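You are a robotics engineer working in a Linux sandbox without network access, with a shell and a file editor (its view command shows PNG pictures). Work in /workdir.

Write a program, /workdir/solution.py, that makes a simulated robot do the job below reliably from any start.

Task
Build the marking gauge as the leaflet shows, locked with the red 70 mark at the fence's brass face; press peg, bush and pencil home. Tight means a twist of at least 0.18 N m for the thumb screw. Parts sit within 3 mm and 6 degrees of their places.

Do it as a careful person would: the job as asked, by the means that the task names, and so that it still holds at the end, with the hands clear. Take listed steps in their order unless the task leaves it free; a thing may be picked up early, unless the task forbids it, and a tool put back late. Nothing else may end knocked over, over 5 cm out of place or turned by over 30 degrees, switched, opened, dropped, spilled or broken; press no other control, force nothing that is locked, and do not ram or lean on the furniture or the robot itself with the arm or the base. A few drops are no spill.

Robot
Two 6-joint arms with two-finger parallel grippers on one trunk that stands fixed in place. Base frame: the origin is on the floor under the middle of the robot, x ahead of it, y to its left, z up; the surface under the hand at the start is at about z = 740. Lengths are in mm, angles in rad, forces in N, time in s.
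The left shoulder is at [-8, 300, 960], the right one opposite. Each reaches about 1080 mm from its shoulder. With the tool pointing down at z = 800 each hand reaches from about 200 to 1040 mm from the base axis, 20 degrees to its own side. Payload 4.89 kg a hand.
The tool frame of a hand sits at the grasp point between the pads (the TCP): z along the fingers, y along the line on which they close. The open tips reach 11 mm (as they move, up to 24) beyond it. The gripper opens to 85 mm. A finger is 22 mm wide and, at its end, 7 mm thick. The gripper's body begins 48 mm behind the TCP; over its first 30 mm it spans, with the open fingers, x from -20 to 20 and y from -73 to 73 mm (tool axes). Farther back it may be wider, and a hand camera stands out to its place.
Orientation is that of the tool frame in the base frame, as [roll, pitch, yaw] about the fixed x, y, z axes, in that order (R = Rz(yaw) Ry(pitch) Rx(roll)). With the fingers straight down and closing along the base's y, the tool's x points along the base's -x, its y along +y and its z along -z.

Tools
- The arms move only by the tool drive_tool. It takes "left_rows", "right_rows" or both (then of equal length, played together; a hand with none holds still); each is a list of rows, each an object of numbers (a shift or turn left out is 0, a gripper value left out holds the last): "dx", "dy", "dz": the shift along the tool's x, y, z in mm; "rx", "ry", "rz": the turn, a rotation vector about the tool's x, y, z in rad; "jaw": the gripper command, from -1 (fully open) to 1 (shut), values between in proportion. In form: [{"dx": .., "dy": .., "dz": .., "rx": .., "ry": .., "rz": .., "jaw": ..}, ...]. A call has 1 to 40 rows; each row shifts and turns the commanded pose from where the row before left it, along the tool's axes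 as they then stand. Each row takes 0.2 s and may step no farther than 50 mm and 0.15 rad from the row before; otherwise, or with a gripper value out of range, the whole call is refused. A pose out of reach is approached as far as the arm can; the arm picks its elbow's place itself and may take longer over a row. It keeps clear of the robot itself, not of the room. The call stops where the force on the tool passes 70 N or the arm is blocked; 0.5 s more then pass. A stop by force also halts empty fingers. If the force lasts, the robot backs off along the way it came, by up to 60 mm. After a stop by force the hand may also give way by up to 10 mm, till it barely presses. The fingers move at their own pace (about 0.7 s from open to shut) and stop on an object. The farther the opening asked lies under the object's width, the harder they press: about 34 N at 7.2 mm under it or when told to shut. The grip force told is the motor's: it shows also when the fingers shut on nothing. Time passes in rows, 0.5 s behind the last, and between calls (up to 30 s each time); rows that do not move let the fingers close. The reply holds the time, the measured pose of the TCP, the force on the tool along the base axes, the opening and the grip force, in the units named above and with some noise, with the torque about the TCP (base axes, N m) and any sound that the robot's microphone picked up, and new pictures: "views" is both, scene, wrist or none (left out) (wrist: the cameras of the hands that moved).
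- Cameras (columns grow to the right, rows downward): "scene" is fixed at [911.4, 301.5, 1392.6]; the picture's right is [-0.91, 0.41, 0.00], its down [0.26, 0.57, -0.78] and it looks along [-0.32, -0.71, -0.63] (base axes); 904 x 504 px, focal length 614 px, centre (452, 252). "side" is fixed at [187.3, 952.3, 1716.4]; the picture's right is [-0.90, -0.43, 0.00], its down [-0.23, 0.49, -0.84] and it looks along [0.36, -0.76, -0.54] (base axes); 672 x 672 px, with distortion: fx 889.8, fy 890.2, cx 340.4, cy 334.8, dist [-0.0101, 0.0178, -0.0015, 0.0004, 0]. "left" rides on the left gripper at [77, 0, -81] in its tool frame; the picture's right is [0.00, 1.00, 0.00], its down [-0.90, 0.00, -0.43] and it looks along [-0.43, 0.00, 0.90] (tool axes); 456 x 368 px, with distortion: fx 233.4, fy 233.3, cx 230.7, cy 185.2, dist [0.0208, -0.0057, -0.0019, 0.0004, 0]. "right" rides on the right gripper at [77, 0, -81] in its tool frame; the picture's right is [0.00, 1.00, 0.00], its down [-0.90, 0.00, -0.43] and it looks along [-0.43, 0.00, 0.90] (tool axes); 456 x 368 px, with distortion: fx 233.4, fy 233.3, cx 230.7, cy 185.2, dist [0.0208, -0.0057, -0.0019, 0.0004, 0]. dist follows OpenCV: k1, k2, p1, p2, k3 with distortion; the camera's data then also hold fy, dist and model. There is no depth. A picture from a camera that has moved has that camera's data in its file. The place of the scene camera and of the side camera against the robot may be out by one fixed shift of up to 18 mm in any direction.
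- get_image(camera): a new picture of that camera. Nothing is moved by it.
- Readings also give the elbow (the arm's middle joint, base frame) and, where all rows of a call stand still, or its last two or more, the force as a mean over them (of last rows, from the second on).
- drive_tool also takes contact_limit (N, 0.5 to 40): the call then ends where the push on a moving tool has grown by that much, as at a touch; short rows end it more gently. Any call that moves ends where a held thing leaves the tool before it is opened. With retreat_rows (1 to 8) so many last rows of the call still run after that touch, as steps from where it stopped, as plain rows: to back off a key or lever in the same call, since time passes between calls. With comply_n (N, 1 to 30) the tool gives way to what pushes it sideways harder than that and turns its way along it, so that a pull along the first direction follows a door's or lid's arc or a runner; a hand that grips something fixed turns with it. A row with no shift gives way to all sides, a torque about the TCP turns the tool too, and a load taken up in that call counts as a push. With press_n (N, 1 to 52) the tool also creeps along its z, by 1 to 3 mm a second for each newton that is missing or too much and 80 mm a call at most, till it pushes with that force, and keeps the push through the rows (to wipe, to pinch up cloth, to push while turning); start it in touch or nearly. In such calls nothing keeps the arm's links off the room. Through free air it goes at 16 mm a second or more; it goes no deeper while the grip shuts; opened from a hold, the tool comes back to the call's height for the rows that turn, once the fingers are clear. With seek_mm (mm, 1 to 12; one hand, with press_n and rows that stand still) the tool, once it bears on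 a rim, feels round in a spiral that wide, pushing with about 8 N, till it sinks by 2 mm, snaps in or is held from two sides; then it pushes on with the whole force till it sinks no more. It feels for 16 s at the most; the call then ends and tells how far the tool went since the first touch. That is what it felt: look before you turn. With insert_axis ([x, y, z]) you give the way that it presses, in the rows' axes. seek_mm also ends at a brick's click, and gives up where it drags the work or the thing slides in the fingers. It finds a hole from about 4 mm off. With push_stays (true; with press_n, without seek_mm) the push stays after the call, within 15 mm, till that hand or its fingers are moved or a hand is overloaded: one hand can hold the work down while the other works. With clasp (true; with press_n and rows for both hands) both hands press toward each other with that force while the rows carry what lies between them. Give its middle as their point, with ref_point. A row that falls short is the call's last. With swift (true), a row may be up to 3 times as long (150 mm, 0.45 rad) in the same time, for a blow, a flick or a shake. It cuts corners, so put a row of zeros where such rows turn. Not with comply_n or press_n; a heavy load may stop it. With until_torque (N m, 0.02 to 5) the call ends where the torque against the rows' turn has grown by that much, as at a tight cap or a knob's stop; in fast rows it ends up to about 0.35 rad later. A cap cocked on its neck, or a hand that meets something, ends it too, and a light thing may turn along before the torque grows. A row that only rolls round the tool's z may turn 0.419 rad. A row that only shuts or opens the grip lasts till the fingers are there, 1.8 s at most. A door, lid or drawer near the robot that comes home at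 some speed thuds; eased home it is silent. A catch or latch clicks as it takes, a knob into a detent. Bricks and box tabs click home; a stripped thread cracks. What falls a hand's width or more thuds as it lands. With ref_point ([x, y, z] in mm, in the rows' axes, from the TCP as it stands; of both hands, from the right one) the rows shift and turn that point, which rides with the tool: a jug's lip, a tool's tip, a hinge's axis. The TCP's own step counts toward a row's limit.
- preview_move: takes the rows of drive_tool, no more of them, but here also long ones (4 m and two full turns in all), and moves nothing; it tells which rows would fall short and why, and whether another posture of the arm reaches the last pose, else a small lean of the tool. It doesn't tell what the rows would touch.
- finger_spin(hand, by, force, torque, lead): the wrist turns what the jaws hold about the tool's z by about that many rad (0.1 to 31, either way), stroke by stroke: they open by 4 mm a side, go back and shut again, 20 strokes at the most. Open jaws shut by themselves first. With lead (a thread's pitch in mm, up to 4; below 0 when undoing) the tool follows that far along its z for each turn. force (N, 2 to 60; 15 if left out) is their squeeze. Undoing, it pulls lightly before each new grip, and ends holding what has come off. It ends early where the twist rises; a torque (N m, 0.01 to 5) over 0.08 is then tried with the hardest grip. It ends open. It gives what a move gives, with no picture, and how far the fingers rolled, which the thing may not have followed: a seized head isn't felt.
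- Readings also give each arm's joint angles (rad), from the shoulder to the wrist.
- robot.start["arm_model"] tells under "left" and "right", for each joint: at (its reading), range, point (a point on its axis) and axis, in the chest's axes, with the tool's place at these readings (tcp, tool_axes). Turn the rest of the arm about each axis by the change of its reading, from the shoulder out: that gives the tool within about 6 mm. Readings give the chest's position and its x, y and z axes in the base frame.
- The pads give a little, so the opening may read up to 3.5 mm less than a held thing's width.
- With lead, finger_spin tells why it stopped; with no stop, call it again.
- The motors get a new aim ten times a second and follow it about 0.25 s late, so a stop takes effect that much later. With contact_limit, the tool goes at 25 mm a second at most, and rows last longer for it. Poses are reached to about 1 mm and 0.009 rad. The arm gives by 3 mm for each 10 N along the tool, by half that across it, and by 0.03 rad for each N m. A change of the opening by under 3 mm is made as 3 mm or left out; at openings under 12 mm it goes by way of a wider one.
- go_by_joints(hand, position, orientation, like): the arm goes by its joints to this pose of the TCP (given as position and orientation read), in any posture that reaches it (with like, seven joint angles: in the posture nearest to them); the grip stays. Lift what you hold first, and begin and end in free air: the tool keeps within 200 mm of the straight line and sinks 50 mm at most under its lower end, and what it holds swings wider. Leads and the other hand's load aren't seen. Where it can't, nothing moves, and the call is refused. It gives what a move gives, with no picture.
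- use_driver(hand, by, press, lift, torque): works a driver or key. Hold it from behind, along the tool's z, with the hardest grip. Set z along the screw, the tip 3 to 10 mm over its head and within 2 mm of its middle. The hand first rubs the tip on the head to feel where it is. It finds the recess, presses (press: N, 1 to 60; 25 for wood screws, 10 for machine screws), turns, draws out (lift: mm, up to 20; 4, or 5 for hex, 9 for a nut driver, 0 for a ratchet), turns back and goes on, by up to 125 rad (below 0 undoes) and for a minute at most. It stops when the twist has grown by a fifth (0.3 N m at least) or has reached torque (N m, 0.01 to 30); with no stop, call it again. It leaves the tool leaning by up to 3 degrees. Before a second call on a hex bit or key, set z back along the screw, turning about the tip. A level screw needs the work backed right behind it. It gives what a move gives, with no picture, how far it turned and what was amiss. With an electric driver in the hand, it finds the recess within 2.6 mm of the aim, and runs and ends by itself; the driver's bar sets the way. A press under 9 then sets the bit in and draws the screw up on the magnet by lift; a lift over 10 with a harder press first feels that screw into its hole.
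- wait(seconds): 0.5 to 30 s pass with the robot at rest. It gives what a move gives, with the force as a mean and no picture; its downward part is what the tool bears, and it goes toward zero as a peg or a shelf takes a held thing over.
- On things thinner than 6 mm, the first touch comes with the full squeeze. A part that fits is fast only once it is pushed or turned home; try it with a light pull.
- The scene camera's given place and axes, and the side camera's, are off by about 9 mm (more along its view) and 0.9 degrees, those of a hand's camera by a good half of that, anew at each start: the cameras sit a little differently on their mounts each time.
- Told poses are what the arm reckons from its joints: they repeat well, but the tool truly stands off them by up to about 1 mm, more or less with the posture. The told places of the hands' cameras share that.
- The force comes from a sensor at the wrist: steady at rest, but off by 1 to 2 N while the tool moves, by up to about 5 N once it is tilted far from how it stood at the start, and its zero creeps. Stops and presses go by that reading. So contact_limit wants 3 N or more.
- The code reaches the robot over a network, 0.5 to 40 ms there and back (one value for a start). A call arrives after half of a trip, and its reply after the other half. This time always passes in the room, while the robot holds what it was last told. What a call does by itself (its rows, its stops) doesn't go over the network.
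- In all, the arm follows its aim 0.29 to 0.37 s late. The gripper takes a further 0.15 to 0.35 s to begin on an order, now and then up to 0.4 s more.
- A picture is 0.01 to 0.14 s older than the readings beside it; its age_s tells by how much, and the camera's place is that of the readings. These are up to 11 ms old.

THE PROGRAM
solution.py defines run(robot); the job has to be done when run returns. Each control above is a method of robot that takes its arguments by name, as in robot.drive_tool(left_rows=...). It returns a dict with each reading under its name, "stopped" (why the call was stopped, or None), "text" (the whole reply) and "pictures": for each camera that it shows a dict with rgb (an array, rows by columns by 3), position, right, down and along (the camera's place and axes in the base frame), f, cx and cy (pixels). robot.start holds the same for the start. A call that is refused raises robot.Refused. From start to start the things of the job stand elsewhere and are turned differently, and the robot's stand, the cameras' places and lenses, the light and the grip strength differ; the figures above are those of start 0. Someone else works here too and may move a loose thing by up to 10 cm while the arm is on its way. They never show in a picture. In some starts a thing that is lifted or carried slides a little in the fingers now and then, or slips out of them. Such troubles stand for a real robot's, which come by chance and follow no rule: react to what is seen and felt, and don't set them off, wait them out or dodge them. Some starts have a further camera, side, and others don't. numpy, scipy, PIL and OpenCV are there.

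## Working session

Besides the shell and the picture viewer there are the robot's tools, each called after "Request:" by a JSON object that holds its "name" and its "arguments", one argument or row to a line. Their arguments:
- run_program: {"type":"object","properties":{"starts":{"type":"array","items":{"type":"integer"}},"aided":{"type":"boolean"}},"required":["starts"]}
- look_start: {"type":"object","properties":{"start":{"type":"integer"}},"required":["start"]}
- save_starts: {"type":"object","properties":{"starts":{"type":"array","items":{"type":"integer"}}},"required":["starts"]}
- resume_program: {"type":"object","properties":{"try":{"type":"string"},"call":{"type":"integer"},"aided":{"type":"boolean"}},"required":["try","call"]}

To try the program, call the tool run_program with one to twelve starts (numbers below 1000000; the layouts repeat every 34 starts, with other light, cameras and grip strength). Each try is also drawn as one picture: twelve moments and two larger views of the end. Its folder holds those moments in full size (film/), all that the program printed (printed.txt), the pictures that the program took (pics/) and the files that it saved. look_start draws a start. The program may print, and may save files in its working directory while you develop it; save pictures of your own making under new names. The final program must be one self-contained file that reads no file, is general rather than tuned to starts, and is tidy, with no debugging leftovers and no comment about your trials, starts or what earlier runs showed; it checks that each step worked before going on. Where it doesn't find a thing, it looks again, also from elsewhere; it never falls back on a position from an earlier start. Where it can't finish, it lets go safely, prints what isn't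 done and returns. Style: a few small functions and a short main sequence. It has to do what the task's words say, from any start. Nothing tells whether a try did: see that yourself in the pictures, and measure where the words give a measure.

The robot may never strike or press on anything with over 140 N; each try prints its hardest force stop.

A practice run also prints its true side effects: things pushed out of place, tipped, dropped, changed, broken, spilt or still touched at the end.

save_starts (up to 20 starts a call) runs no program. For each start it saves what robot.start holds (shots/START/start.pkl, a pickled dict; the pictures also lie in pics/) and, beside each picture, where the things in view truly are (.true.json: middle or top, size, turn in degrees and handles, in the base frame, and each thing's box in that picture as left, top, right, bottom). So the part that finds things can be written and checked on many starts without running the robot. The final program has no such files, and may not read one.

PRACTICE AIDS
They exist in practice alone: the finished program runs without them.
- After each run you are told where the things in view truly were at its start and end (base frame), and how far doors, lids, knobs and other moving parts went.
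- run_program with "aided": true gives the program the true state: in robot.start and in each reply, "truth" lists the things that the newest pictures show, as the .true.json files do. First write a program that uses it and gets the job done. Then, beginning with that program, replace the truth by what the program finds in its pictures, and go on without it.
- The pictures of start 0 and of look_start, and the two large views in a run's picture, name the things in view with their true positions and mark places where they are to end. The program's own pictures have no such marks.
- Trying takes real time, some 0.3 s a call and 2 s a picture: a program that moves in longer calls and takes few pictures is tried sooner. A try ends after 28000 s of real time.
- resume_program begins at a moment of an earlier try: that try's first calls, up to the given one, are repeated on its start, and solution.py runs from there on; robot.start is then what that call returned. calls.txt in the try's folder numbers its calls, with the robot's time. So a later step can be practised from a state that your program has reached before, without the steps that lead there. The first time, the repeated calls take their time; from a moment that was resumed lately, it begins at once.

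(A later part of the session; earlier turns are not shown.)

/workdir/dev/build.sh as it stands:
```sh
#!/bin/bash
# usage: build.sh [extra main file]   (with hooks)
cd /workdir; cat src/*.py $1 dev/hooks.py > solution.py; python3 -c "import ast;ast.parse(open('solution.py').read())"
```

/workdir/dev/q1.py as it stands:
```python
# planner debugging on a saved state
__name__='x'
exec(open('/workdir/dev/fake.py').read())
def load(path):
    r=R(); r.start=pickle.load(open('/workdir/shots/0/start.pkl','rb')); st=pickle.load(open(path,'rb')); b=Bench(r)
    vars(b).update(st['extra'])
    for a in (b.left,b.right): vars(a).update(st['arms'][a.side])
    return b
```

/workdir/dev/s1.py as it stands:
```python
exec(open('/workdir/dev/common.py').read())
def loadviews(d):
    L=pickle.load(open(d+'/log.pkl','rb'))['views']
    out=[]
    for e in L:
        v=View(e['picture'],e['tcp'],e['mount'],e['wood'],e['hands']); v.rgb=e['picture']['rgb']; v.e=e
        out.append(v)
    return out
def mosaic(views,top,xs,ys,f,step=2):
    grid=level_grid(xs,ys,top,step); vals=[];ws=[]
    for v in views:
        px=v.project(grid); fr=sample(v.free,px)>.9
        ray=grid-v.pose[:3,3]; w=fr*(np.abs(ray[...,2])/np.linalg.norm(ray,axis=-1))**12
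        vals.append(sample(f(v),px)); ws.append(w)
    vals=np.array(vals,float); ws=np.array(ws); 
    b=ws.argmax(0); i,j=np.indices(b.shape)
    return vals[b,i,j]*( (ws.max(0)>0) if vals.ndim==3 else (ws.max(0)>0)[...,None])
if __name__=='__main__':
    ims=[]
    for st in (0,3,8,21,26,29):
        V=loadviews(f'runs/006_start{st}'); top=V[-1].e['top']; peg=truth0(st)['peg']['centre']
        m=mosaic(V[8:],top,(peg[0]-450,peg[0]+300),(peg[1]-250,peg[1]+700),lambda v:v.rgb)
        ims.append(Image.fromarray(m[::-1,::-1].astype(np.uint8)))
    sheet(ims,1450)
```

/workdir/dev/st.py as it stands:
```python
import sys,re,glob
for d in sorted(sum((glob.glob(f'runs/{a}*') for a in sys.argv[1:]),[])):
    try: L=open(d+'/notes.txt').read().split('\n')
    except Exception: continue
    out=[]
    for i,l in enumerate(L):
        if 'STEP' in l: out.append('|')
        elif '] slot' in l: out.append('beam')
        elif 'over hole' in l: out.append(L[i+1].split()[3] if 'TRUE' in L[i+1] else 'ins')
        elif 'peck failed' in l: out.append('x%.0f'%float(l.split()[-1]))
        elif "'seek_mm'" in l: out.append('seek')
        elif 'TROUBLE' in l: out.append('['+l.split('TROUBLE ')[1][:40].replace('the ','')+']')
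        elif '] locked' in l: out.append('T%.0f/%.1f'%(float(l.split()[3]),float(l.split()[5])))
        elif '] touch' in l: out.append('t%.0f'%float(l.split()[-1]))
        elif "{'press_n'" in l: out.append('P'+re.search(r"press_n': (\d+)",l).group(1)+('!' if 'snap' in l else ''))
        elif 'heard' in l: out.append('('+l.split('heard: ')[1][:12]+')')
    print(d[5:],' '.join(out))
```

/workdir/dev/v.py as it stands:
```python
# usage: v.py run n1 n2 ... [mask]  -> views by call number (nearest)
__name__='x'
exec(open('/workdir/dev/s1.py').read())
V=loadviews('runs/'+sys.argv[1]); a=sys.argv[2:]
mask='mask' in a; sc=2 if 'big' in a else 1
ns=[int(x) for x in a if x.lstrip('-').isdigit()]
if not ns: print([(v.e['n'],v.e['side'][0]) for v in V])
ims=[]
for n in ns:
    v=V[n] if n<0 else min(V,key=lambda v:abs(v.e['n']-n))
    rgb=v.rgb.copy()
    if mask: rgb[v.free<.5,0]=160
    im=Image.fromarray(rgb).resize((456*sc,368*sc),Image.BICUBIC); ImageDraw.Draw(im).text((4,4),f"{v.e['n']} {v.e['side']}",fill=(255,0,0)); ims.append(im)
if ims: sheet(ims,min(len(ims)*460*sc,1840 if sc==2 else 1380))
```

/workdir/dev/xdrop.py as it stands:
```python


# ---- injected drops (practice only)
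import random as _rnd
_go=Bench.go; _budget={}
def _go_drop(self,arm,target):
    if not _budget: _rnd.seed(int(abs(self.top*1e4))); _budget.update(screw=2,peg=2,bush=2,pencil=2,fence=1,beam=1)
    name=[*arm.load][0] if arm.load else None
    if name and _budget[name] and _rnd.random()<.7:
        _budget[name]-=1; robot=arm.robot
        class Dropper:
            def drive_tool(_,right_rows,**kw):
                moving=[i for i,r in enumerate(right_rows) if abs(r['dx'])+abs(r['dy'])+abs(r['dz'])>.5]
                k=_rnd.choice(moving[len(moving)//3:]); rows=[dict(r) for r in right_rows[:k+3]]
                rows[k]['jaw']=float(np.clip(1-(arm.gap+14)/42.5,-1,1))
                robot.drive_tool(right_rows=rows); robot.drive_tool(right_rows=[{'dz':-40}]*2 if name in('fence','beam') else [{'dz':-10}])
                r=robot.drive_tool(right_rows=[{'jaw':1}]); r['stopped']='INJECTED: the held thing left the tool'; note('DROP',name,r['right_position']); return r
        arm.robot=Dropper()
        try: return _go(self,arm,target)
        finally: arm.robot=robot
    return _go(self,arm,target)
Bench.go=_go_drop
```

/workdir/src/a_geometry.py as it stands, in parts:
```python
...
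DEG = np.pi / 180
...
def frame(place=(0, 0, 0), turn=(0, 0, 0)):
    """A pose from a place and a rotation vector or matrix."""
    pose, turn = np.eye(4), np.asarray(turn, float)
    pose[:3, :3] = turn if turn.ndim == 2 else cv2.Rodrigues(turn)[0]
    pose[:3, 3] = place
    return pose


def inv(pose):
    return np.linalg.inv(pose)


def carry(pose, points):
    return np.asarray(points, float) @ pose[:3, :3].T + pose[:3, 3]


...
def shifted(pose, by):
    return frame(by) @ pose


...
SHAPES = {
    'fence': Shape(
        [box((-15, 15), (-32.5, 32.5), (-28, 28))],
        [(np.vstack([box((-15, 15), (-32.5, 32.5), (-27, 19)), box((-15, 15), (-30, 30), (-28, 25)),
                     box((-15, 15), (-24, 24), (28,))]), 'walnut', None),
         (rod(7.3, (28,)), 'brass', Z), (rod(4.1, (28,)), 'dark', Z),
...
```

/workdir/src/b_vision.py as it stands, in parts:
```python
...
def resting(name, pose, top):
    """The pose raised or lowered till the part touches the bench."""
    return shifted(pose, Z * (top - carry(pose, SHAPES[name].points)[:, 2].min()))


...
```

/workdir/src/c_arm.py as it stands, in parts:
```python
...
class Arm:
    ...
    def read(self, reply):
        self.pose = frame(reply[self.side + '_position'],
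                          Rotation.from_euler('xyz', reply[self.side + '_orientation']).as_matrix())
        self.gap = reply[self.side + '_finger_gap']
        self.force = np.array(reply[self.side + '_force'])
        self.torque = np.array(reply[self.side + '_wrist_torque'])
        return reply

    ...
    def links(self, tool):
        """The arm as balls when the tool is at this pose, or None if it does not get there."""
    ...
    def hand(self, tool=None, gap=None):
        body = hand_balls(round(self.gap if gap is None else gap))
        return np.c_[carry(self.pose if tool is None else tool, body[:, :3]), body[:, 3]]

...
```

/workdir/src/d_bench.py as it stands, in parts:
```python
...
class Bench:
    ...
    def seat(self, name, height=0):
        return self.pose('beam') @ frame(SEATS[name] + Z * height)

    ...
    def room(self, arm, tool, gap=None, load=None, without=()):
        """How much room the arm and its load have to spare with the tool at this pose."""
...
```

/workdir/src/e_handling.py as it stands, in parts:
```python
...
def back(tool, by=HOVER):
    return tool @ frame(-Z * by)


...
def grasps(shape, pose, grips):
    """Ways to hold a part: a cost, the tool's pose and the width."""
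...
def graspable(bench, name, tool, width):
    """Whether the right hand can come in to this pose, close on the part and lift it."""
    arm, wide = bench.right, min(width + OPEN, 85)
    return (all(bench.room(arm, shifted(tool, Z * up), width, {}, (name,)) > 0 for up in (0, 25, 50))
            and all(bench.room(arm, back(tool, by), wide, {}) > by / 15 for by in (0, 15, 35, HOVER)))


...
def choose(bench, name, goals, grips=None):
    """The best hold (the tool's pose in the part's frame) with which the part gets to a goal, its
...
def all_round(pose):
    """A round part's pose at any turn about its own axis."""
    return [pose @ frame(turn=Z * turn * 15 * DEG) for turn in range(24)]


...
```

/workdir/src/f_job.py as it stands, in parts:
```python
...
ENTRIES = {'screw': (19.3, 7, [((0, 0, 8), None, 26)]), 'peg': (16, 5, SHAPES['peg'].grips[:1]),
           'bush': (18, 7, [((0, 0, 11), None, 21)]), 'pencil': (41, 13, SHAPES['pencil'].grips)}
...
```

```bash
cd /workdir && export OMP_NUM_THREADS=1 && cat > /tmp/t3.py <<'E'
exec(open('/workdir/dev/q1.py').read())
b=load('runs/032_start66/step2.state'); b.left.pose=b.left.aim
g=ENTRIES['peg']; goals=all_round(b.seat('peg',g[1]))
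print({k:v[:3,3] for k,v in b.parts.items()})
for place in ((600,-300),(560,-400)):
  for yaw in range(0,360,45):
    pose=b.parts['peg']=resting('peg',frame((*place,0),Z*(yaw+180)*DEG)@frame(turn=Y*90*DEG),b.top)
    n=0;ok=0;best=-99
    for cost,tool,w in grasps(SHAPES['peg'],pose,g[2]):
        if np.arccos(-(inv(pose)@tool)[2,2])/DEG<63:
            n+=1; ok+=graspable(b,'peg',tool,w); best=max(best,b.room(b.right,tool,w,{},('peg',)))
    print(place,yaw,n,ok,round(best,2),bool(choose(b,'peg',goals,g[2])))
E
python3 /tmp/t3.py
```

```text
{'holder': array([ 734.8, -502.4,  776. ]), 'peg': array([ 734.8, -502.4,  776. ]), 'pencil': array([ 734.8, -460.4,  776. ]), 'fence': array([ 403.8, -230.2,  768.2]), 'beam': array([ 403.4, -230.2,  767.4]), 'screw': array([ 403.8, -230.4,  812.6]), 'bush': array([ 778.8, -411.6,  750.4])}
(600, -300) 0 110 3 2.51 False
(600, -300) 45 110 7 2.51 False
(600, -300) 90 110 2 2.5 False
(600, -300) 135 110 4 2.51 False
(600, -300) 180 110 4 2.51 False
(600, -300) 225 110 8 2.51 True
(600, -300) 270 110 8 2.51 True
(600, -300) 315 110 4 2.5 False
(560, -400) 0 110 2 2.51 False
(560, -400) 45 110 0 2.48 False
(560, -400) 90 110 0 -33.65 False
(560, -400) 135 110 0 -17.69 False
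(560, -400) 180 110 4 2.51 False
(560, -400) 225 110 8 2.51 True
(560, -400) 270 110 8 2.51 True
(560, -400) 315 110 7 2.51 False
```

```bash
cd /workdir && dev/build.sh dev/xdrop.py && sed -i "s/elif 'peck failed' in l/elif '] DROP' in l: out.append('D')\n        elif 'peck failed' in l/" dev/st.py
```

```text
(no output)
```

Request:
{"name": "run_program", "arguments": {
  "starts": [35,47,48,49,51,52],
  "aided": true
}}

```text
start 35: the program ran to its end; ended at 1069 s after 720 calls; force stops 0; side effects: pg beam is still touched; picture: runs/033_start35/film.png
truly, at the start (base frame, mm): gauge fence middle [563.0, -335.0, 768.0], turned 110.0 degrees; gauge beam middle [787.0, -523.0, 749.0], turned -91.0 degrees; thumb screw middle [661.0, -339.0, 753.0], turned 104.0 degrees; stop peg middle [735.0, -553.0, 775.0], turned -90.0 degrees; pencil bush middle [602.0, -487.0, 750.0], turned -71.0 degrees; pencil stub middle [734.0, -510.0, 786.0], turned -90.0 degrees; orange nail tin middle [600.0, -48.0, 769.0], turned -113.0 degrees; handle knob middle [530.0, -10.0, 751.0], turned -90.0 degrees; yellow nail tin middle [600.0, 30.0, 769.0], turned -130.0 degrees; black nail tin middle [678.0, -48.0, 769.0], turned -79.0 degrees; white nail tin middle [678.0, 30.0, 769.0], turned -96.0 degrees; blue nail tin middle [756.0, -48.0, 769.0], turned -45.0 degrees; red nail tin middle [756.0, 30.0, 769.0], turned -62.0 degrees
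truly, at the end (base frame, mm): gauge fence middle [305.0, -230.0, 769.0], turned -89.0 degrees; gauge beam middle [305.0, -231.0, 768.0], turned -90.0 degrees; thumb screw middle [305.0, -229.0, 797.0], turned -176.0 degrees; stop peg middle [305.0, -146.0, 775.0], turned -161.0 degrees; pencil bush middle [285.0, -404.0, 750.0], turned -99.0 degrees; pencil stub middle [734.0, -510.0, 786.0], turned -90.0 degrees; handle knob middle [530.0, -10.0, 751.0], turned -90.0 degrees; yellow nail tin middle [600.0, 30.0, 769.0], turned -130.0 degrees; orange nail tin middle [600.0, -48.0, 769.0], turned -113.0 degrees; white nail tin middle [678.0, 30.0, 769.0], turned -96.0 degrees; tote floor middle [610.0, 220.0, 747.0], turned -90.0 degrees; black nail tin middle [678.0, -48.0, 769.0], turned -79.0 degrees; red nail tin middle [756.0, 30.0, 769.0], turned -62.0 degrees; long divider middle [735.0, 190.0, 764.0], turned -90.0 degrees; blue nail tin middle [756.0, -48.0, 769.0], turned -45.0 degrees; tote side middle [775.0, 190.0, 764.0], turned -90.0 degrees
Mishap: the beam has slipped out of the fingers.
Mishap: the beam has slipped out of the fingers.
Mishap: the screw has slipped out of the fingers.
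Mishap: the screw has slipped out of the fingers.
Mishap: the peg has slipped out of the fingers.
Mishap: the peg has slipped out of the fingers.
Mishap: the bush has slipped out of the fingers.
Mishap: the bush has slipped out of the fingers.
Mishap: the bush is not where it was.
Mishap: the bush is not where it was.
Mishap: the bush has slipped out of the fingers.
Mishap: the bush is not found where it can be gripped.
Mishap: the bush is not where it was.
Mishap: the bush is not found where it can be gripped.
Mishap: the bush is not where it was.
Mishap: the bush is not where it was.
Mishap: the right arm did not get through: it fell short.
Mishap: the right arm did not get through: it fell short.
Mishap: the right arm did not get through: it fell short.
Mishap: the right arm did not get through: it fell short.
Not done: bush; pencil
Mishap: the right arm did not get through: it fell short.
Mishap: the right arm did not get through: it fell short.

start 47: the program ran to its end; ended at 832 s after 537 calls; force stops 0; side effects: none; picture: runs/033_start47/film.png
truly, at the start (base frame, mm): gauge fence middle [683.0, -345.0, 768.0], turned -41.0 degrees; gauge beam middle [694.0, -186.0, 749.0], turned -100.0 degrees; thumb screw middle [799.0, -417.0, 753.0], turned -60.0 degrees; stop peg middle [735.0, -503.0, 775.0], turned -90.0 degrees; pencil bush middle [816.0, -270.0, 750.0], turned -63.0 degrees; pencil stub middle [734.0, -460.0, 786.0], turned -90.0 degrees; orange nail tin middle [600.0, 2.0, 769.0], turned -113.0 degrees; yellow nail tin middle [600.0, 80.0, 769.0], turned -130.0 degrees; black nail tin middle [678.0, 2.0, 769.0], turned -79.0 degrees; handle knob middle [530.0, 40.0, 751.0], turned -90.0 degrees; white nail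 tin middle [678.0, 80.0, 769.0], turned -96.0 degrees; blue nail tin middle [756.0, 2.0, 769.0], turned -45.0 degrees; red nail tin middle [756.0, 80.0, 769.0], turned -62.0 degrees; tote floor middle [610.0, 270.0, 747.0], turned -90.0 degrees; long divider middle [735.0, 240.0, 764.0], turned -90.0 degrees; tote side middle [775.0, 240.0, 764.0], turned -90.0 degrees
truly, at the end (base frame, mm): gauge fence middle [414.0, -237.0, 768.0], turned -83.0 degrees; gauge beam middle [414.0, -238.0, 767.0], turned -82.0 degrees; thumb screw middle [414.0, -237.0, 797.0], turned 103.0 degrees; stop peg middle [402.0, -154.0, 776.0], turned -86.0 degrees; pencil bush middle [425.0, -322.0, 773.0], turned 143.0 degrees; pencil stub middle [425.0, -322.0, 788.0], turned -83.0 degrees; orange nail tin middle [600.0, 2.0, 769.0], turned -113.0 degrees; yellow nail tin middle [600.0, 80.0, 769.0], turned -130.0 degrees; black nail tin middle [678.0, 2.0, 769.0], turned -79.0 degrees; white nail tin middle [678.0, 80.0, 769.0], turned -96.0 degrees; blue nail tin middle [756.0, 2.0, 769.0], turned -45.0 degrees; red nail tin middle [756.0, 80.0, 769.0], turned -62.0 degrees
Mishap: the fence is not where it was.
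Mishap: the fence has slipped out of the fingers.
Mishap: the screw has slipped out of the fingers.
Mishap: the screw has slipped out of the fingers.
Mishap: the screw has slipped out of the fingers.
Mishap: the screw has slipped out of the fingers.
Mishap: the peg has slipped out of the fingers.
Mishap: the peg has slipped out of the fingers.

start 48: the program ran to its end; ended at 446 s after 285 calls; force stops 0; side effects: none; picture: runs/033_start48/film.png
truly, at the start (base frame, mm): gauge fence middle [513.0, -419.0, 768.0], turned 113.0 degrees; gauge beam middle [593.0, -129.0, 749.0], turned 178.0 degrees; thumb screw middle [726.0, -246.0, 753.0], turned -121.0 degrees; stop peg middle [735.0, -453.0, 775.0], turned -90.0 degrees; pencil bush middle [802.0, -297.0, 750.0], turned -139.0 degrees; pencil stub middle [734.0, -410.0, 786.0], turned -90.0 degrees; orange nail tin middle [600.0, 52.0, 769.0], turned -113.0 degrees; handle knob middle [530.0, 90.0, 751.0], turned -90.0 degrees; yellow nail tin middle [600.0, 130.0, 769.0], turned -130.0 degrees; black nail tin middle [678.0, 52.0, 769.0], turned -79.0 degrees; white nail tin middle [678.0, 130.0, 769.0], turned -96.0 degrees; blue nail tin middle [756.0, 52.0, 769.0], turned -45.0 degrees
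truly, at the end (base frame, mm): gauge fence middle [304.0, -230.0, 768.0], turned 89.0 degrees; gauge beam middle [304.0, -230.0, 767.0], turned 89.0 degrees; thumb screw middle [743.0, -566.0, 750.0], turned -87.0 degrees; stop peg middle [735.0, -453.0, 775.0], turned -90.0 degrees; pencil bush middle [802.0, -297.0, 750.0], turned -139.0 degrees; pencil stub middle [734.0, -410.0, 786.0], turned -90.0 degrees; handle knob middle [530.0, 90.0, 751.0], turned -90.0 degrees; marking gauge leaflet middle [944.0, -250.0, 873.0], turned -90.0 degrees; orange nail tin middle [600.0, 52.0, 769.0], turned -113.0 degrees; yellow nail tin middle [600.0, 130.0, 769.0], turned -130.0 degrees; black nail tin middle [678.0, 52.0, 769.0], turned -79.0 degrees; white nail tin middle [678.0, 130.0, 769.0], turned -96.0 degrees
Mishap: the beam has slipped out of the fingers.
Mishap: the screw has slipped out of the fingers.
Mishap: the screw has slipped out of the fingers.
Mishap: the screw is not found where it can be gripped.
Mishap: the screw is not found where it can be gripped.
Mishap: the screw is not found where it can be gripped.
Mishap: the screw is not found where it can be gripped.
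Mishap: the screw is not found where it can be gripped.
Mishap: the screw is not found where it can be gripped.
Mishap: the screw is not found where it can be gripped.
Mishap: the screw is not found where it can be gripped.
Mishap: the screw is not found where it can be gripped.
Mishap: the screw is not found where it can be gripped.
Mishap: the screw is not found where it can be gripped.
Mishap: the screw is not found where it can be gripped.
Not done: thumb screw tight at the mark; peg; turning the gauge; bush; pencil

start 49: the program ran to its end; ended at 491 s after 325 calls; force stops 0; side effects: none; picture: runs/033_start49/film.png
truly, at the start (base frame, mm): gauge fence middle [601.0, -299.0, 768.0], turned 125.0 degrees; gauge beam middle [790.0, -71.0, 749.0], turned 29.0 degrees; thumb screw middle [745.0, -172.0, 753.0], turned -45.0 degrees; stop peg middle [835.0, -453.0, 775.0], turned -90.0 degrees; pencil bush middle [807.0, -291.0, 749.0], turned 114.0 degrees; pencil stub middle [834.0, -410.0, 786.0], turned -90.0 degrees; handle knob middle [630.0, 90.0, 751.0], turned -90.0 degrees; orange nail tin middle [700.0, 52.0, 769.0], turned -113.0 degrees; yellow nail tin middle [700.0, 130.0, 769.0], turned -130.0 degrees; black nail tin middle [778.0, 52.0, 769.0], turned -79.0 degrees; white nail tin middle [778.0, 130.0, 769.0], turned -96.0 degrees; blue nail tin middle [856.0, 52.0, 769.0], turned -45.0 degrees; red nail tin middle [856.0, 130.0, 769.0], turned -62.0 degrees
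truly, at the end (base frame, mm): gauge fence middle [506.0, -226.0, 768.0], turned 95.0 degrees; gauge beam middle [506.0, -227.0, 767.0], turned 96.0 degrees; thumb screw middle [745.0, -172.0, 753.0], turned -45.0 degrees; stop peg middle [835.0, -453.0, 775.0], turned -90.0 degrees; pencil bush middle [807.0, -291.0, 749.0], turned 114.0 degrees; pencil stub middle [834.0, -410.0, 786.0], turned -90.0 degrees; orange nail tin middle [700.0, 52.0, 769.0], turned -113.0 degrees; black nail tin middle [778.0, 52.0, 769.0], turned -79.0 degrees; handle knob middle [630.0, 90.0, 751.0], turned -90.0 degrees; blue nail tin middle [856.0, 52.0, 769.0], turned -45.0 degrees; yellow nail tin middle [700.0, 130.0, 769.0], turned -130.0 degrees; white nail tin middle [778.0, 130.0, 769.0], turned -96.0 degrees; red nail tin middle [856.0, 130.0, 769.0], turned -62.0 degrees; marking gauge leaflet middle [1027.0, -206.0, 873.0], turned -87.0 degrees
Mishap: the fence is not where it was.
Mishap: the fence has slipped out of the fingers.
Mishap: the beam has slipped out of the fingers.
Mishap: the right arm did not get through: it fell short.
Mishap: the right arm did not get through: it fell short.
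Mishap: the right arm did not get through: it fell short.
Mishap: the right arm did not get through: it fell short.
Mishap: the right arm did not get through: it fell short.
Mishap: the right arm did not get through: it fell short.
Mishap: the right arm did not get through: it fell short.
Mishap: the right arm did not get through: it fell short.
Mishap: the right arm did not get through: it fell short.
Mishap: the right arm did not get through: it fell short.
Mishap: the right arm did not get through: it fell short.
Mishap: the right arm did not get through: it fell short.
Mishap: the right arm did not get through: it fell short.
Mishap: the right arm did not get through: it fell short.
Not done: thumb screw tight at the mark; peg; turning the gauge; bush; pencil

start 51: the program ran to its end; ended at 722 s after 481 calls; force stops 0; side effects: none; picture: runs/033_start51/film.png
truly, at the start (base frame, mm): gauge fence middle [584.0, -279.0, 768.0], turned 171.0 degrees; gauge beam middle [801.0, -197.0, 749.0], turned 54.0 degrees; thumb screw middle [707.0, -385.0, 753.0], turned 97.0 degrees; stop peg middle [785.0, -503.0, 775.0], turned -90.0 degrees; pencil bush middle [690.0, -232.0, 750.0], turned 148.0 degrees; pencil stub middle [784.0, -460.0, 786.0], turned -90.0 degrees; orange nail tin middle [650.0, 2.0, 769.0], turned -113.0 degrees; handle knob middle [580.0, 40.0, 751.0], turned -90.0 degrees; yellow nail tin middle [650.0, 80.0, 769.0], turned -130.0 degrees; black nail tin middle [728.0, 2.0, 769.0], turned -79.0 degrees; white nail tin middle [728.0, 80.0, 769.0], turned -96.0 degrees; blue nail tin middle [806.0, 2.0, 769.0], turned -45.0 degrees; red nail tin middle [806.0, 80.0, 769.0], turned -62.0 degrees
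truly, at the end (base frame, mm): gauge fence middle [453.0, -221.0, 768.0], turned -89.0 degrees; gauge beam middle [453.0, -221.0, 767.0], turned -88.0 degrees; thumb screw middle [453.0, -221.0, 797.0], turned 71.0 degrees; stop peg middle [451.0, -136.0, 776.0], turned -126.0 degrees; pencil bush middle [456.0, -306.0, 773.0], turned -165.0 degrees; pencil stub middle [456.0, -306.0, 788.0], turned -62.0 degrees; handle knob middle [580.0, 40.0, 751.0], turned -90.0 degrees; orange nail tin middle [650.0, 2.0, 769.0], turned -113.0 degrees; yellow nail tin middle [650.0, 80.0, 769.0], turned -130.0 degrees; black nail tin middle [728.0, 2.0, 769.0], turned -79.0 degrees; white nail tin middle [728.0, 80.0, 769.0], turned -96.0 degrees; blue nail tin middle [806.0, 2.0, 769.0], turned -45.0 degrees; tote floor middle [660.0, 270.0, 747.0], turned -90.0 degrees
Mishap: the beam has slipped out of the fingers.
Mishap: the screw has slipped out of the fingers.
Mishap: the screw has slipped out of the fingers.
Mishap: the peg has slipped out of the fingers.
Mishap: the bush has slipped out of the fingers.

start 52: the program ran to its end; ended at 2267 s after 1509 calls; force stops 0; side effects: none; picture: runs/033_start52/film.png
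truly, at the start (base frame, mm): gauge fence middle [621.0, -526.0, 768.0], turned -107.0 degrees; gauge beam middle [714.0, -327.0, 749.0], turned 65.0 degrees; thumb screw middle [540.0, -475.0, 753.0], turned 94.0 degrees; stop peg middle [735.0, -603.0, 775.0], turned -90.0 degrees; pencil bush middle [664.0, -339.0, 749.0], turned 165.0 degrees; pencil stub middle [734.0, -560.0, 786.0], turned -90.0 degrees; yellow nail tin middle [600.0, -20.0, 769.0], turned -130.0 degrees; orange nail tin middle [600.0, -98.0, 769.0], turned -113.0 degrees; handle knob middle [530.0, -60.0, 751.0], turned -90.0 degrees; white nail tin middle [678.0, -20.0, 769.0], turned -96.0 degrees; black nail tin middle [678.0, -98.0, 769.0], turned -79.0 degrees; red nail tin middle [756.0, -20.0, 769.0], turned -62.0 degrees; blue nail tin middle [756.0, -98.0, 769.0], turned -45.0 degrees; tote floor middle [610.0, 170.0, 747.0], turned -90.0 degrees; long divider middle [735.0, 140.0, 764.0], turned -90.0 degrees; tote side middle [775.0, 140.0, 764.0], turned -90.0 degrees
truly, at the end (base frame, mm): gauge fence middle [405.0, -211.0, 768.0], turned 90.0 degrees; gauge beam middle [405.0, -210.0, 767.0], turned 90.0 degrees; thumb screw middle [572.0, -313.0, 750.0], turned 35.0 degrees; stop peg middle [735.0, -603.0, 775.0], turned -90.0 degrees; pencil bush middle [664.0, -339.0, 749.0], turned 165.0 degrees; pencil stub middle [734.0, -560.0, 786.0], turned -90.0 degrees; handle knob middle [530.0, -60.0, 751.0], turned -90.0 degrees; orange nail tin middle [600.0, -98.0, 769.0], turned -113.0 degrees; yellow nail tin middle [600.0, -20.0, 769.0], turned -130.0 degrees; black nail tin middle [678.0, -98.0, 769.0], turned -79.0 degrees; white nail tin middle [678.0, -20.0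, 769.0], turned -96.0 degrees; blue nail tin middle [756.0, -98.0, 769.0], turned -45.0 degrees; red nail tin middle [756.0, -20.0, 769.0], turned -62.0 degrees; long divider middle [735.0, 140.0, 764.0], turned -90.0 degrees; tote side middle [775.0, 140.0, 764.0], turned -90.0 degrees
Mishap: the fence has slipped out of the fingers.
Mishap: the screw has slipped out of the fingers.
Mishap: the screw has slipped out of the fingers.
Mishap: the screw does not get tight.
Mishap: the screw does not get tight.
Mishap: the screw does not get tight.
Mishap: the screw does not get tight.
Mishap: the screw does not get tight.
Mishap: the screw does not get tight.
Mishap: the screw does not get tight.
Mishap: the screw is not in its hole.
Mishap: the screw does not get tight.
Mishap: the screw does not get tight.
Mishap: the screw does not get tight.
Mishap: the screw does not get tight.
Not done: thumb screw tight at the mark; peg; turning the gauge; bush; pencil
```

```bash
cd /workdir && cat dev/n.sh; python3 dev/st.py 033 | cut -c5-100 >/dev/null; sed -n '/STEP thumb/,$p' runs/033_start49/notes.txt | cut -c1-420 | head -14; echo; grep -n "fell short" -B6 runs/033_start35/notes.txt | cut -c1-420 | head -14
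```

```text
#!/bin/bash
# n.sh run from to : compact notes
awk -v a=${2:-0} -v b=${3:-99999} '{n=substr($1,2)+0; if ($0 !~ /^\[/ || (n>=a && n<=b)) print}' runs/$1/notes.txt | grep -v "until_torque': 0.1}.*gap [0-9.]* $" | grep -v "contact_limit': 8}.*gap [0-9.]* $" | grep -v "STATE\|  mark \|\] twist" | sed -e "s/ {'foot_top_z.*//; s/; the commanded pose is now the measured one//; s/drive_tool //; s/\.0\b//g; s/  */ /g; s/ M \[[^]]*\]//; s/'contact_limit'/cl/; s/ t[0-9]*\]/]/; s/\(\.[0-9][0-9]\)[0-9]*/\1/g" | cut -c1-${W:-200}
[177 t252] STEP thumb screw tight at the mark
[179 t256] spot right fence [ 506.6 -228.1  768.2] yaw 95.4 tilt 0.2 0.83 moved [-0.8 -1.  -0. ]
[179 t256]    TRUE fence [506.0, -228.0, 769.0] 95.0 0 {'foot_top_z': [741.0, 797.0]}
[179 t256] take screw hold [-16.6  -0.   10.7] width 26 along [ 3.5 -3.5 -8.7]
[182 t262] spot right screw [ 745.7 -171.7  752.9] yaw -44.5 tilt 90.0 0.91 moved [-0.3 -0.1 -0. ]
[182 t262]    TRUE screw [745.0, -172.0, 753.0] -45.0 90 {'foot_top_z': [740.0, 766.0]}
[186 t267]     drive_tool right {'contact_limit': 8} [724.8, -151.2, 787.6] F [1.8, -0.7, 0.1] M [0.1, 0.2, -0.05] gap 40.0 right hand out of reach, approached as far as the arm can: row 2 (row 2: the arm would meet the other arm; short by 5.0 mm and 0.0 rad)
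[187 t268]     drive_tool right {} [724.8, -151.2, 787.7] F [1.9, -1.0, 0.2] M [0.14, 0.23, -0.05] gap 40.0 right hand out of reach, approached as far as the arm can: row 1 (row 1: the arm would meet the other arm; short by 21.0 mm and 0.0 rad)
[187 t268] TROUBLE the right arm did not get through: it fell short
[189 t272] spot right fence [ 506.8 -228.   768.2] yaw 95.1 tilt 0.2 0.83 moved [ 0.2  0.2 -0. ]
[189 t272]    TRUE fence [506.0, -228.0, 769.0] 95.0 0 {'foot_top_z': [741.0, 797.0]}
[189 t272] take screw hold [-16.6  -0.   10.7] width 26 along [ 3.6 -3.5 -8.7]
[192 t278] spot right screw [ 745.7 -171.8  752.9] yaw -44.8 tilt 90.0 0.91 moved [ 0.1 -0.  -0. ]
[192 t278]    TRUE screw [745.0, -172.0, 753.0] -45.0 90 {'foot_top_z': [740.0, 766.0]}

294-[700 t998] found bush [640.2 221.  754.3] yaw 45.9 tilt 180.0 [0.59, 0.0, 0.0, 0.0]
295-[700 t998]    TRUE bush [285.0, -404.0, 750.0] -99.0 80 {'foot_top_z': [734.0, 765.0]}
296-[702 t1000] spot right beam [ 304.1 -231.4  767.4] yaw -89.8 tilt 0.3 0.77 moved [ 0.1  0.  -0. ]
297-[702 t1000]    TRUE beam [305.0, -231.0, 767.0] -90.0 0 {'foot_top_z': [758.0, 777.0]}
298-[702 t1000] take bush hold [ -9.2  15.9 -20.6] width 15 along [ 6.  -5.2 -6.1]
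299-[704 t1012]     drive_tool right {} [489.9, 60.5, 829.0] F [-1.3, -0.7, -0.4] M [0.0, -0.17, 0.11] gap 28.7 right hand out of reach, approached as far as the arm can: row 25 (row 25: the arm would meet the other arm; short by 16.0 mm and 0.052 rad)
300:[704 t1012] TROUBLE the right arm did not get through: it fell short
301-[706 t1018] spot right beam [ 304.  -231.3  767.4] yaw -89.8 tilt 0.3 0.78 moved [-0.1  0.1 -0. ]
302-[706 t1018]    TRUE beam [305.0, -231.0, 767.0] -90.0 0 {'foot_top_z': [757.0, 777.0]}
303-[706 t1018] take bush hold [ -9.2  15.9 -20.6] width 15 along [ 6.  -5.2 -6.1]
304-[708 t1030]     drive_tool right {} [491.6, 62.2, 830.3] F [-0.4, 0.2, 0.5] M [-0.07, 0.0, 0.03] gap 28.7 right hand out of reach, approached as far as the arm can: row 25 (row 25: the arm would meet the other arm; short by 15.0 mm and 0.052 rad)
305:[708 t1030] TROUBLE the right arm did not get through: it fell short
306-[710 t1035] spot right beam [ 304.1 -231.4  767.4] yaw -89.7 tilt 0.3 0.77 moved [ 0.1 -0.1 -0. ]
307-[710 t1035]    TRUE beam [305.0, -231.0, 768.0] -90.0 1 {'foot_top_z': [757.0, 779.0]}
```

```bash
cd /workdir && export OMP_NUM_THREADS=1 && cat > /tmp/t4.py <<'E'
exec(open('/workdir/dev/q1.py').read())
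def gaps(b,tool):
    R,L=b.right,b.left
    body=np.vstack([R.hand(tool,40),R.links(tool)]); bes=np.vstack([L.hand(),L.links(L.pose)])
    d=cdist(body[:,:3],bes[:,:3])-body[:,3:]-bes[:,3]; i,j=np.unravel_index(d.argmin(),d.shape)
    print(round(d.min(),1),'R',i-len(R.hand()),body[i],'L',j-len(L.hand()),bes[j])
b=load('runs/033_start49/step1.state')
g=ENTRIES['screw']; hold,w,goal=choose(b,'screw',all_round(b.seat('screw',g[1])),g[2]); tool=b.parts['screw']@hold
print(tool[:3,3],tool[:3,2],b.left.pose[:3,3])
for by in (60,25,20,0): gaps(b,back(tool,by))
tool[:3,3]=[724.8,-151.2,787.6]; gaps(b,tool); print(b.right.links(tool)); print(b.left.links(b.left.pose))
E
python3 /tmp/t4.py; grep -h "would meet" runs/0[23]*/notes.txt | sed 's/.*(row [0-9]*: //; s/;.*//' | sort | uniq -c
```

```text
[ 732.7 -158.5  769.5] [ 0.4 -0.4 -0.9] [ 496.1 -133.5  783.3]
47.1 R 4 [ 529.8  -73.7 1008.7   47. ] L -2 [ 493.1 -107.3  903.9   22. ]
22.3 R 4 [541.9 -83.7 977.2  47. ] L -2 [ 493.1 -107.3  903.9   22. ]
19.3 R 4 [543.7 -85.1 972.7  47. ] L -2 [ 493.1 -107.3  903.9   22. ]
9.6 R 4 [550.6 -90.8 954.8  47. ] L -2 [ 493.1 -107.3  903.9   22. ]
19.5 R 4 [542.8 -84.9 973.6  47. ] L -2 [ 493.1 -107.3  903.9   22. ]
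[[ 657.5  -59.  1001.9   45. ]
 [ 621.   -72.3  992.5   45. ]
 [ 584.5  -85.7  983.    45. ]
 [ 548.   -99.   973.6   45. ]
 [ 542.8  -84.9  973.6   47. ]
 [ 556.8 -123.   973.6   47. ]
 [ 570.7 -161.   973.6   47. ]
 [ 584.6 -199.   973.6   47. ]
 [ 598.5 -237.1  973.6   47. ]
 [ 591.6 -218.3  973.6   45. ]
 [ 541.4 -236.7 1030.8   45. ]
 [ 491.1 -255.1 1088.1   45. ]
 [ 440.8 -273.5 1145.4   45. ]
 [ 390.6 -291.8 1202.7   45. ]
 [ 340.3 -310.2 1260.    45. ]
 [ 296.7 -191.  1260.    62. ]
 [ 319.9 -254.4 1260.    62. ]
 [ 343.1 -317.7 1260.    62. ]]
[[ 491.1   50.7  941.5   45. ]
 [ 462.    65.4  918.3   45. ]
 [ 432.9   80.2  895.2   45. ]
 [ 403.8   94.9  872.    45. ]
 [ 397.1   81.6  872.    47. ]
 [ 415.4  117.7  872.    47. ]
 [ 433.7  153.8  872.    47. ]
 [ 452.1  189.9  872.    47. ]
 [ 470.4  226.   872.    47. ]
 [ 461.4  208.2  872.    45. ]
 [ 437.4  220.3  945.6   45. ]
 [ 413.5  232.5 1019.3   45. ]
 [ 389.6  244.6 1093.    45. ]
 [ 365.6  256.8 1166.6   45. ]
 [ 341.7  268.9 1240.3   45. ]
 [ 284.2  155.7 1240.3   62. ]
 [ 314.8  215.9 1240.3   62. ]
 [ 345.3  276.1 1240.3   62. ]]
     34 the arm would meet the other arm
```

```bash
cd /workdir && n=$(grep "STEP bush" runs/033_start35/notes.txt | cut -c2-4); W=140 dev/n.sh 033_start35 $n 700 | grep -v "beam \[\|TRUE fence\|gripped right" | cut -c1-140; echo; W=140 dev/n.sh 033_start48 140 215 | grep -v "fence \[\|gripped right" | tail -12
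```

```text
[404] STEP bush
[406] take bush hold [-12.2 -0. 24.1] width 21 along [ 1.9 -5.8 -7.9]
[409] spot right bush [ 601.8 -488.4 749.6] yaw -72.4 tilt 80.4 0.77 moved [ 0.3 -0.4 -0. ]
[409] TRUE bush [602, -487, 750] -71 80
[424] DROP bush [479.6, -385, 826.3]
[424] TROUBLE the bush has slipped out of the fingers
[430] found bush [ 504.2 -389.1 749.6] yaw -74.8 tilt 80.4 [0.85, 0, 0.32, 0, 0.35]
[430] TRUE bush [504, -388, 750] -39 80
[432] take bush hold [-12.2 0. 24.1] width 21 along [ 1.6 -5.9 -7.9]
[435] spot right bush [ 503.6 -389.7 749.6] yaw -75.5 tilt 80.4 0.82 moved [-0.5 -0.7 -0. ]
[435] TRUE bush [504, -388, 750] -39 80
[450] DROP bush [403.1, -336.7, 847.1]
[450] TROUBLE the bush has slipped out of the fingers
[456] found bush [732.8 -60. 749.6] yaw -104.2 tilt 80.4 [0.78, 0, 0.35, 0, 0.36]
[456] TRUE bush [414, -347, 750] -20 80
[458] take bush hold [-21.4 0. -21.2] width 15 along [ 0.3 1.3 -9.9]
[461] spot right bush [732.3 -60.2 749.6] yaw -103.9 tilt 80.4 0.01 moved [-0.6 -0.2 0. ]
[461] TRUE bush [414, -347, 750] -20 80
[461] TROUBLE the bush is not where it was
[465] found bush [721.7 134.3 749.6] yaw -78.7 tilt 80.4 [0.44, 0, 0, 0]
[465] TRUE bush [414, -347, 750] -20 80
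[477] found bush [721.7 134.3 749.6] yaw -78.7 tilt 80.4 [0.44, 0, 0, 0]
[477] TRUE bush [414, -347, 750] -20 80
[489] found bush [582.3 167.6 749.6] yaw 97 tilt 80.4 [0.74, 0, 0.26, 0, 0.2]
[489] TRUE bush [414, -347, 750] -20 80
[491] take bush hold [-18. -0. 18.1] width 21 along [-0.6 5. -8.7]
[494] spot right bush [581.4 162.6 749.6] yaw 95.6 tilt 80.4 0.41 moved [-1. -5.1 0. ]
[494] TRUE bush [414, -347, 750] -20 80
[494] TROUBLE the bush is not where it was
[498] found bush [581.5 156.9 754.3] yaw -7 tilt 180 [0.57, 0, 0, 0]
[498] TRUE bush [414, -347, 750] -20 80
[510] found bush [581.5 156.9 754.3] yaw -7 tilt 180 [0.57, 0, 0, 0]
[510] TRUE bush [414, -347, 750] -20 80
[522] found bush [ 413.3 -346.7 749.6] yaw 91.7 tilt 80.4 [0.66, 0, 0.27, 0, 0.2]
[522] TRUE bush [414, -347, 750] -20 80
[524] take bush hold [-12.2 -0. 24.1] width 21 along [-0.2 6.1 -7.9]
[527] spot right bush [ 412.4 -345.6 749.6] yaw 93.6 tilt 80.4 0.58 moved [-0.8 1.1 -0. ]
[527] TRUE bush [414, -347, 750] -20 80
[537] right {} [412.8, -364.8, 870.4] F [-0.4, -0.1, 0.2] gap 0 stopped in row 6 (right hand): the held thing left the tool
[537] TROUBLE the bush has slipped out of the fingers
[543] found bush [741.5 -48.3 749.6] yaw -128.2 tilt 80.4 [0.7, 0, 0.35, 0, 0.38]
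[543] TRUE bush [285, -404, 750] -99 80
[546] TROUBLE the bush is not found where it can be gripped
[550] found bush [724.3 126.5 749.6] yaw 95.3 tilt 80.4 [0.57, 0, 0, 0]
[550] TRUE bush [285, -404, 750] -99 80
[562] found bush [724.1 126.5 749.6] yaw 93.9 tilt 80.4 [0.58, 0, 0, 0]
[562] TRUE bush [285, -404, 750] -99 80
[574] found bush [581.9 167.6 749.6] yaw 99.1 tilt 80.4 [0.73, 0, 0.13, 0, 0.27]
[574] TRUE bush [285, -404, 750] -99 80
[576] take bush hold [-13.5 -0. 19.5] width 21 along [-0.6 3.8 -9.2]
[579] spot right bush [580.7 164.3 749.6] yaw 102.7 tilt 80.4 0.27 moved [-1. -3.3 0. ]
[579] TRUE bush [285, -404, 750] -99 80
[579] TROUBLE the bush is not where it was
[583] found bush [581.9 156.8 754.3] yaw -11.9 tilt 180 [0.58, 0, 0, 0]
[583] TRUE bush [285, -404, 750] -99 80
[595] found bush [581.9 156.8 754.3] yaw -11.9 tilt 180 [0.58, 0, 0, 0]
[595] TRUE bush [285, -404, 750] -99 80
[607] found bush [578.9 157. 754.3] yaw 151.4 tilt 0 [0.54, 0, 0.15, 0, 0.27]
[607] TRUE bush [285, -404, 750] -99 80
[610] TROUBLE the bush is not found where it can be gripped
[614] found bush [581.9 156.9 754.3] yaw 38.7 tilt 180 [0.59, 0, 0, 0]
[614] TRUE bush [285, -404, 750] -99 80
[626] found bush [581.9 156.9 754.3] yaw 38.7 tilt 180 [0.59, 0, 0, 0]
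[626] TRUE bush [285, -404, 750] -99 80
[638] found bush [634.3 283.5 749.6] yaw 177.7 tilt 80.4 [0.55, 0, 0, 0]
[638] TRUE bush [285, -404, 750] -99 80
[640] take bush hold [-15.9 -0. 6.1] width 21 along [ 1.3 -0.1 -9.9]
[643] spot right bush [630.8 282.7 749.6] yaw 176.3 tilt 80.4 0.34 moved [-3.5 -0.9 0. ]
[643] TRUE bush [285, -404, 750] -99 80
[643] TROUBLE the bush is not where it was
[645] found bush [639.9 219.3 754.3] yaw -11.5 tilt 180 [0.58, 0, 0, 0]
[645] TRUE bush [285, -404, 750] -99 80
[657] found bush [639.9 219.3 754.3] yaw -11.5 tilt 180 [0.58, 0, 0, 0]
[657] TRUE bush [285, -404, 750] -99 80
[669] found bush [639.9 219.3 754.3] yaw -11.5 tilt 180 [0.58, 0, 0, 0]
[669] TRUE bush [285, -404, 750] -99 80
[671] take bush hold [ 4.8 -17.8 -20.6] width 15 along [-5.7 5.6 -6.1]
[674] spot right bush [639.3 219.5 754.3] yaw -1.7 tilt 180 0.35 moved [-0.7 0.2 0. ]
[674] TRUE bush [285, -404, 750] -99 80
[674] TROUBLE the bush is not where it was
[676] found bush [640.2 221. 754.3] yaw 45.9 tilt 180 [0.59, 0, 0, 0]
[676] TRUE bush [285, -404, 750] -99 80
[688] found bush [640.2 221. 754.3] yaw 45.9 tilt 180 [0.59, 0, 0, 0]
[688] TRUE bush [285, -404, 750] -99 80
[700] found bush [640.2 221. 754.3] yaw 45.9 tilt 180 [0.59, 0, 0, 0]
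[700] TRUE bush [285, -404, 750] -99 80

[176] spot right screw [ 551.1 -247.8 749.6] yaw -10.1 tilt 71.6 0.89 moved [ 0.7 -0.5 -0. ]
[176] TRUE screw [551, -248, 750] 154 72
[187] DROP screw [410, -244.5, 870.5]
[187] TROUBLE the screw has slipped out of the fingers
[193] found screw [ 736.4 -572.8 752.8] yaw 163.7 tilt 90 [0.68, 0, 0.11, 0.23, 0.13]
[193] TRUE screw [743, -566, 750] -87 72
[205] found screw [ 742.5 -565.3 749.6] yaw 54.4 tilt 71.6 [0.93, 0, 0.11, 0.23, 0.13]
[205] TRUE screw [743, -566, 750] -87 72
[208] TROUBLE the screw is not found where it can be gripped
[212] found screw [ 742.8 -566. 749.6] yaw 54.1 tilt 71.6 [0.94, 0, 0, 0]
[212] TRUE screw [743, -566, 750] -87 72
[215] TROUBLE the screw is not found where it can be gripped
```

```bash
cd /workdir && W=150 dev/n.sh 033_start52 60 420 | grep -v "gripped right\|until_torque" | cut -c1-150 | head -75
```

```text
[66] DROP fence [419.4, -249.2, 911.4]
[66] TROUBLE the fence has slipped out of the fingers
[73] found fence [ 433.3 -267.5 767.4] yaw -117.5 tilt 0 [0.95]
[73] TRUE fence [433, -267, 768] 63 0
[73] take fence hold [-0. 0. 14.5] width 65 along [ 0. -0. -10.]
[76] spot right fence [ 433.4 -267.1 767.4] yaw 62.8 tilt 0 0.89 moved [ 0.1 0.4 -0. ]
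[76] TRUE fence [433, -267, 768] 63 0
[82] right {cl: 4} [404.7, -230.3, 782.3] F [0.4, 0, 0.2] gap 66.1 stopped in row 11 (right hand): TOUCH
[84] take beam hold [ 0. 0. 17.9] width 22 along [ -0. 0. -10.]
[87] spot right beam [ 713.5 -327. 748.9] yaw 65.5 tilt 0 0.95 moved [ 0.2 -0.2 0. ]
[87] TRUE beam [714, -327, 749] 65 0
[101] right {cl: 4} [405.3, -90.1, 767.2] F [0.2, -0.3, 0.5] gap 22 stopped in row 12 (right hand): TOUCH
[103] take fence hold [0. 0. 9.5] width 65 along [ 0. 0. -10.]
[106] spot right fence [ 404.6 -230.8 767.4] yaw 90.1 tilt 0 0.84 moved [-0.1 -0.8 -0. ]
[106] TRUE fence [405, -231, 768] 90 0
[113] take beam hold [94.5 0. 14.5] width 22 along [-0. -7.9 -6.1]
[116] spot left beam [405.1 -89.5 748.9] yaw 89.6 tilt 0 0.95 moved [0.3 0.5 0. ]
[116] TRUE beam [405, -89, 749] 90 0
[122] gripped left 22 of 22 [ 1.1 -1.4 1.9]
[124] slot [ 403.7 -230.8 768.6] seen [ 403.7 -230. 768.6] end [ 403.3 -208. 768.1] seen [ 402.6 -207.9 768.1]
[124] TRUE fence [404, -231, 768] 90 0
[124] TRUE beam [403, -108, 769] 90 0
[128] left {cl: 9} [404.4, -29.9, 783.4] F [1.5, -1.8, 0.2] gap 22 
[129] left {cl: 20} [403.9, -134.8, 783.2] F [0.7, -0.9, -0.9] gap 22 
[131] inserted [ 1.2 -0.6 -1.5] [ 0.2 -1.5 2.2]
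[131] TRUE fence [404, -231, 768] 90 0
[131] TRUE beam [404, -230, 768] 90 1
[133] STEP thumb screw tight at the mark
[135] spot right fence [ 404.4 -231.6 767.6] yaw 90.2 tilt 0.1 0.87 moved [ 0.4 -0.6 -0. ]
[135] TRUE fence [404, -231, 769] 90 1
[135] take screw hold [-13.7 -0. 6. ] width 26 along [ -0. -0. -10.]
[138] spot right screw [ 539.5 -475. 752.4] yaw 93.7 tilt 90 0.91 moved [ 0. -0.2 -0. ]
[138] TRUE screw [540, -475, 753] 94 90
[149] right {cl: 4} [578.2, -303.5, 765.5] F [0.4, -0.7, 0.8] gap 25.6 stopped in row 11 (right hand): TOUCH
[151] take screw hold [-12.5 0. 20.5] width 26 along [-5. 5. -7.1]
[154] spot right screw [ 571. -292.3 752.4] yaw 135.2 tilt 90 0.88 moved [ 2. 2.1 -0. ]
[154] TRUE screw [571, -292, 753] 46 90
[162] DROP screw [387, -222.8, 871.9]
[162] TROUBLE the screw has slipped out of the fingers
[168] found screw [ 302.9 -133.8 749.3] yaw 93.4 tilt 71.6 [0.95, 0, 0.13, 0.36, 0.11]
[168] TRUE screw [303, -133, 750] -133 72
[170] spot right fence [ 404.4 -228.8 767.6] yaw 90.4 tilt 0.1 0.87 moved [ 0.1 2.9 -0. ]
[170] TRUE fence [404, -228, 768] 90 1
[170] take screw hold [-14.9 -0. 11. ] width 26 along [ 0. -0. -10.]
[173] spot right screw [ 303.3 -134.4 749.3] yaw 93.3 tilt 71.6 0.91 moved [ 0.4 -0.6 -0. ]
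[173] TRUE screw [303, -133, 750] -133 72
[187] right {cl: 4} [582.3, -308.4, 767.5] F [0.7, -0.7, 0.5] gap 25.6 stopped in row 11 (right hand): TOUCH
[189] take screw hold [-12.5 0. 20.5] width 26 along [-5. 5. -7.1]
[192] spot right screw [ 565. -298.1 752.4] yaw 134.3 tilt 90 0.89 moved [-4.1 -3.8 -0. ]
[192] TRUE screw [565, -297, 753] 41 90
[207] DROP screw [400.9, -226.6, 871.5]
[207] TROUBLE the screw has slipped out of the fingers
[213] found screw [ 468.6 -380.5 749.3] yaw -84.1 tilt 71.6 [0.94, 0, 0.11, 0.35, 0.11]
[213] TRUE screw [469, -380, 750] 6 72
[215] spot right fence [ 403.9 -229.7 767.6] yaw 88.6 tilt 0.1 0.14 moved [-0.5 -1. -0. ]
[215] TRUE fence [404, -218, 768] 91 1
[215] take screw hold [-9.1 -0. 18.2] width 26 along [ 0.5 -5. -8.7]
[218] spot right screw [ 468.3 -380.4 749.3] yaw -84.9 tilt 71.6 0.91 moved [-0.1 0.1 -0. ]
[218] TRUE screw [469, -380, 750] 6 72
[234] over hole [ 404.6 -228.8 823.7] yaw -44.8 tilt 0.2 beam [ 404.4 -228.8 766.8] yaw 90 tilt 0.1
[234] TRUE screw [405, -229, 824] 4 1
[234] TRUE beam [405, -230, 768] 90 1
[234] TRUE fence [404, -215, 768] 90 1
[236] right {cl: 9} [405, -237.9, 842] F [1.6, -0.6, 0.3] gap 25.6 stopped in row 7 (right hand): TOUCH
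[236] peck failed (0, 0) 0.03
[236] TRUE screw [405, -229, 816] 4 1
[236] TRUE fence [404, -215, 768] 90 0
[236] TRUE beam [404, -230, 768] 90 1
[243] right {cl: 9} [404.4, -239.2, 842.2] F [1.1, -0.7, 0.1] gap 25.6 stopped in row 8 (right hand): TOUCH
[243] peck failed (1.9, 0) -0.16
[243] TRUE screw [405, -230, 816] 4 0
[243] TRUE fence [404, -213, 768] 91 0
[243] TRUE beam [404, -230, 768] 90 1
[247] right {cl: 9} [404.1, -235.6, 842.1] F [1.4, -0.7, -0.1] gap 25.6 stopped in row 8 (right hand): TOUCH
[247] peck failed (-1.9, 0) -0.06
```

```bash
cd /workdir && export OMP_NUM_THREADS=1 && python3 dev/v.py 033_start48 -1 -2 && cat > /tmp/t5.py <<'E'
exec(open('/workdir/dev/q1.py').read())
b=load('runs/033_start48/step1.state')
pose=frame((0,0,0),Z*(54.1+180)*DEG)@frame(turn=Y*71.6*DEG); pose=shifted(pose,np.array([742.8,-566,749.6])-carry(pose,Z*-8)); b.parts['screw']=pose
print([(carry(pose,SHAPES['screw'].points)-p)@n for p,n in b.planes][0].min(), b.planes, b.parts['holder'][:3,3], carry(pose,Z*6),carry(pose,Z*-28))
res=[]
for cost,tool,w in grasps(SHAPES['screw'],pose,SHAPES['screw'].grips):
    r0=b.room(b.right,tool,w,{},('screw',))
    if r0>-12: res.append((round(min(r0,b.room(b.right,tool,w+14,{})),1),round(r0,1),round(b.room(b.right,tool,w+6,{}),1),w,tool[:3,2].round(2).tolist()))
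for r in sorted(res,reverse=True)[:6]: print(r)
E
python3 /tmp/t5.py
```

```text
4.758927739296723 [(array([ 458.3, -594.4,  739.8]), array([0., 1., 0.])), (array([ 854.3, -382.4,  739.8]), array([-0.8, -0. ,  0.5]))] [ 734.3 -452.4  775.8] [ 735.  -576.8  754. ] [ 753.9 -550.6  743.3]
(np.float64(1.0), np.float64(2.5), np.float64(-0.7), 7.5, [-0.47, -0.64, -0.61])
(np.float64(-0.6), np.float64(-0.6), np.float64(-0.7), 7.5, [-0.47, -0.64, -0.61])
(np.float64(-2.1), np.float64(-2.1), np.float64(-2.2), 7.5, [-0.47, -0.64, -0.61])
(np.float64(-3.2), np.float64(-2.9), np.float64(-2.7), 26, [-0.47, -0.64, -0.61])
(np.float64(-3.6), np.float64(-3.6), np.float64(-3.6), 7.5, [-0.47, -0.64, -0.61])
(np.float64(-4.5), np.float64(-4.5), np.float64(-4.5), 7.5, [-0.47, -0.64, -0.61])
```

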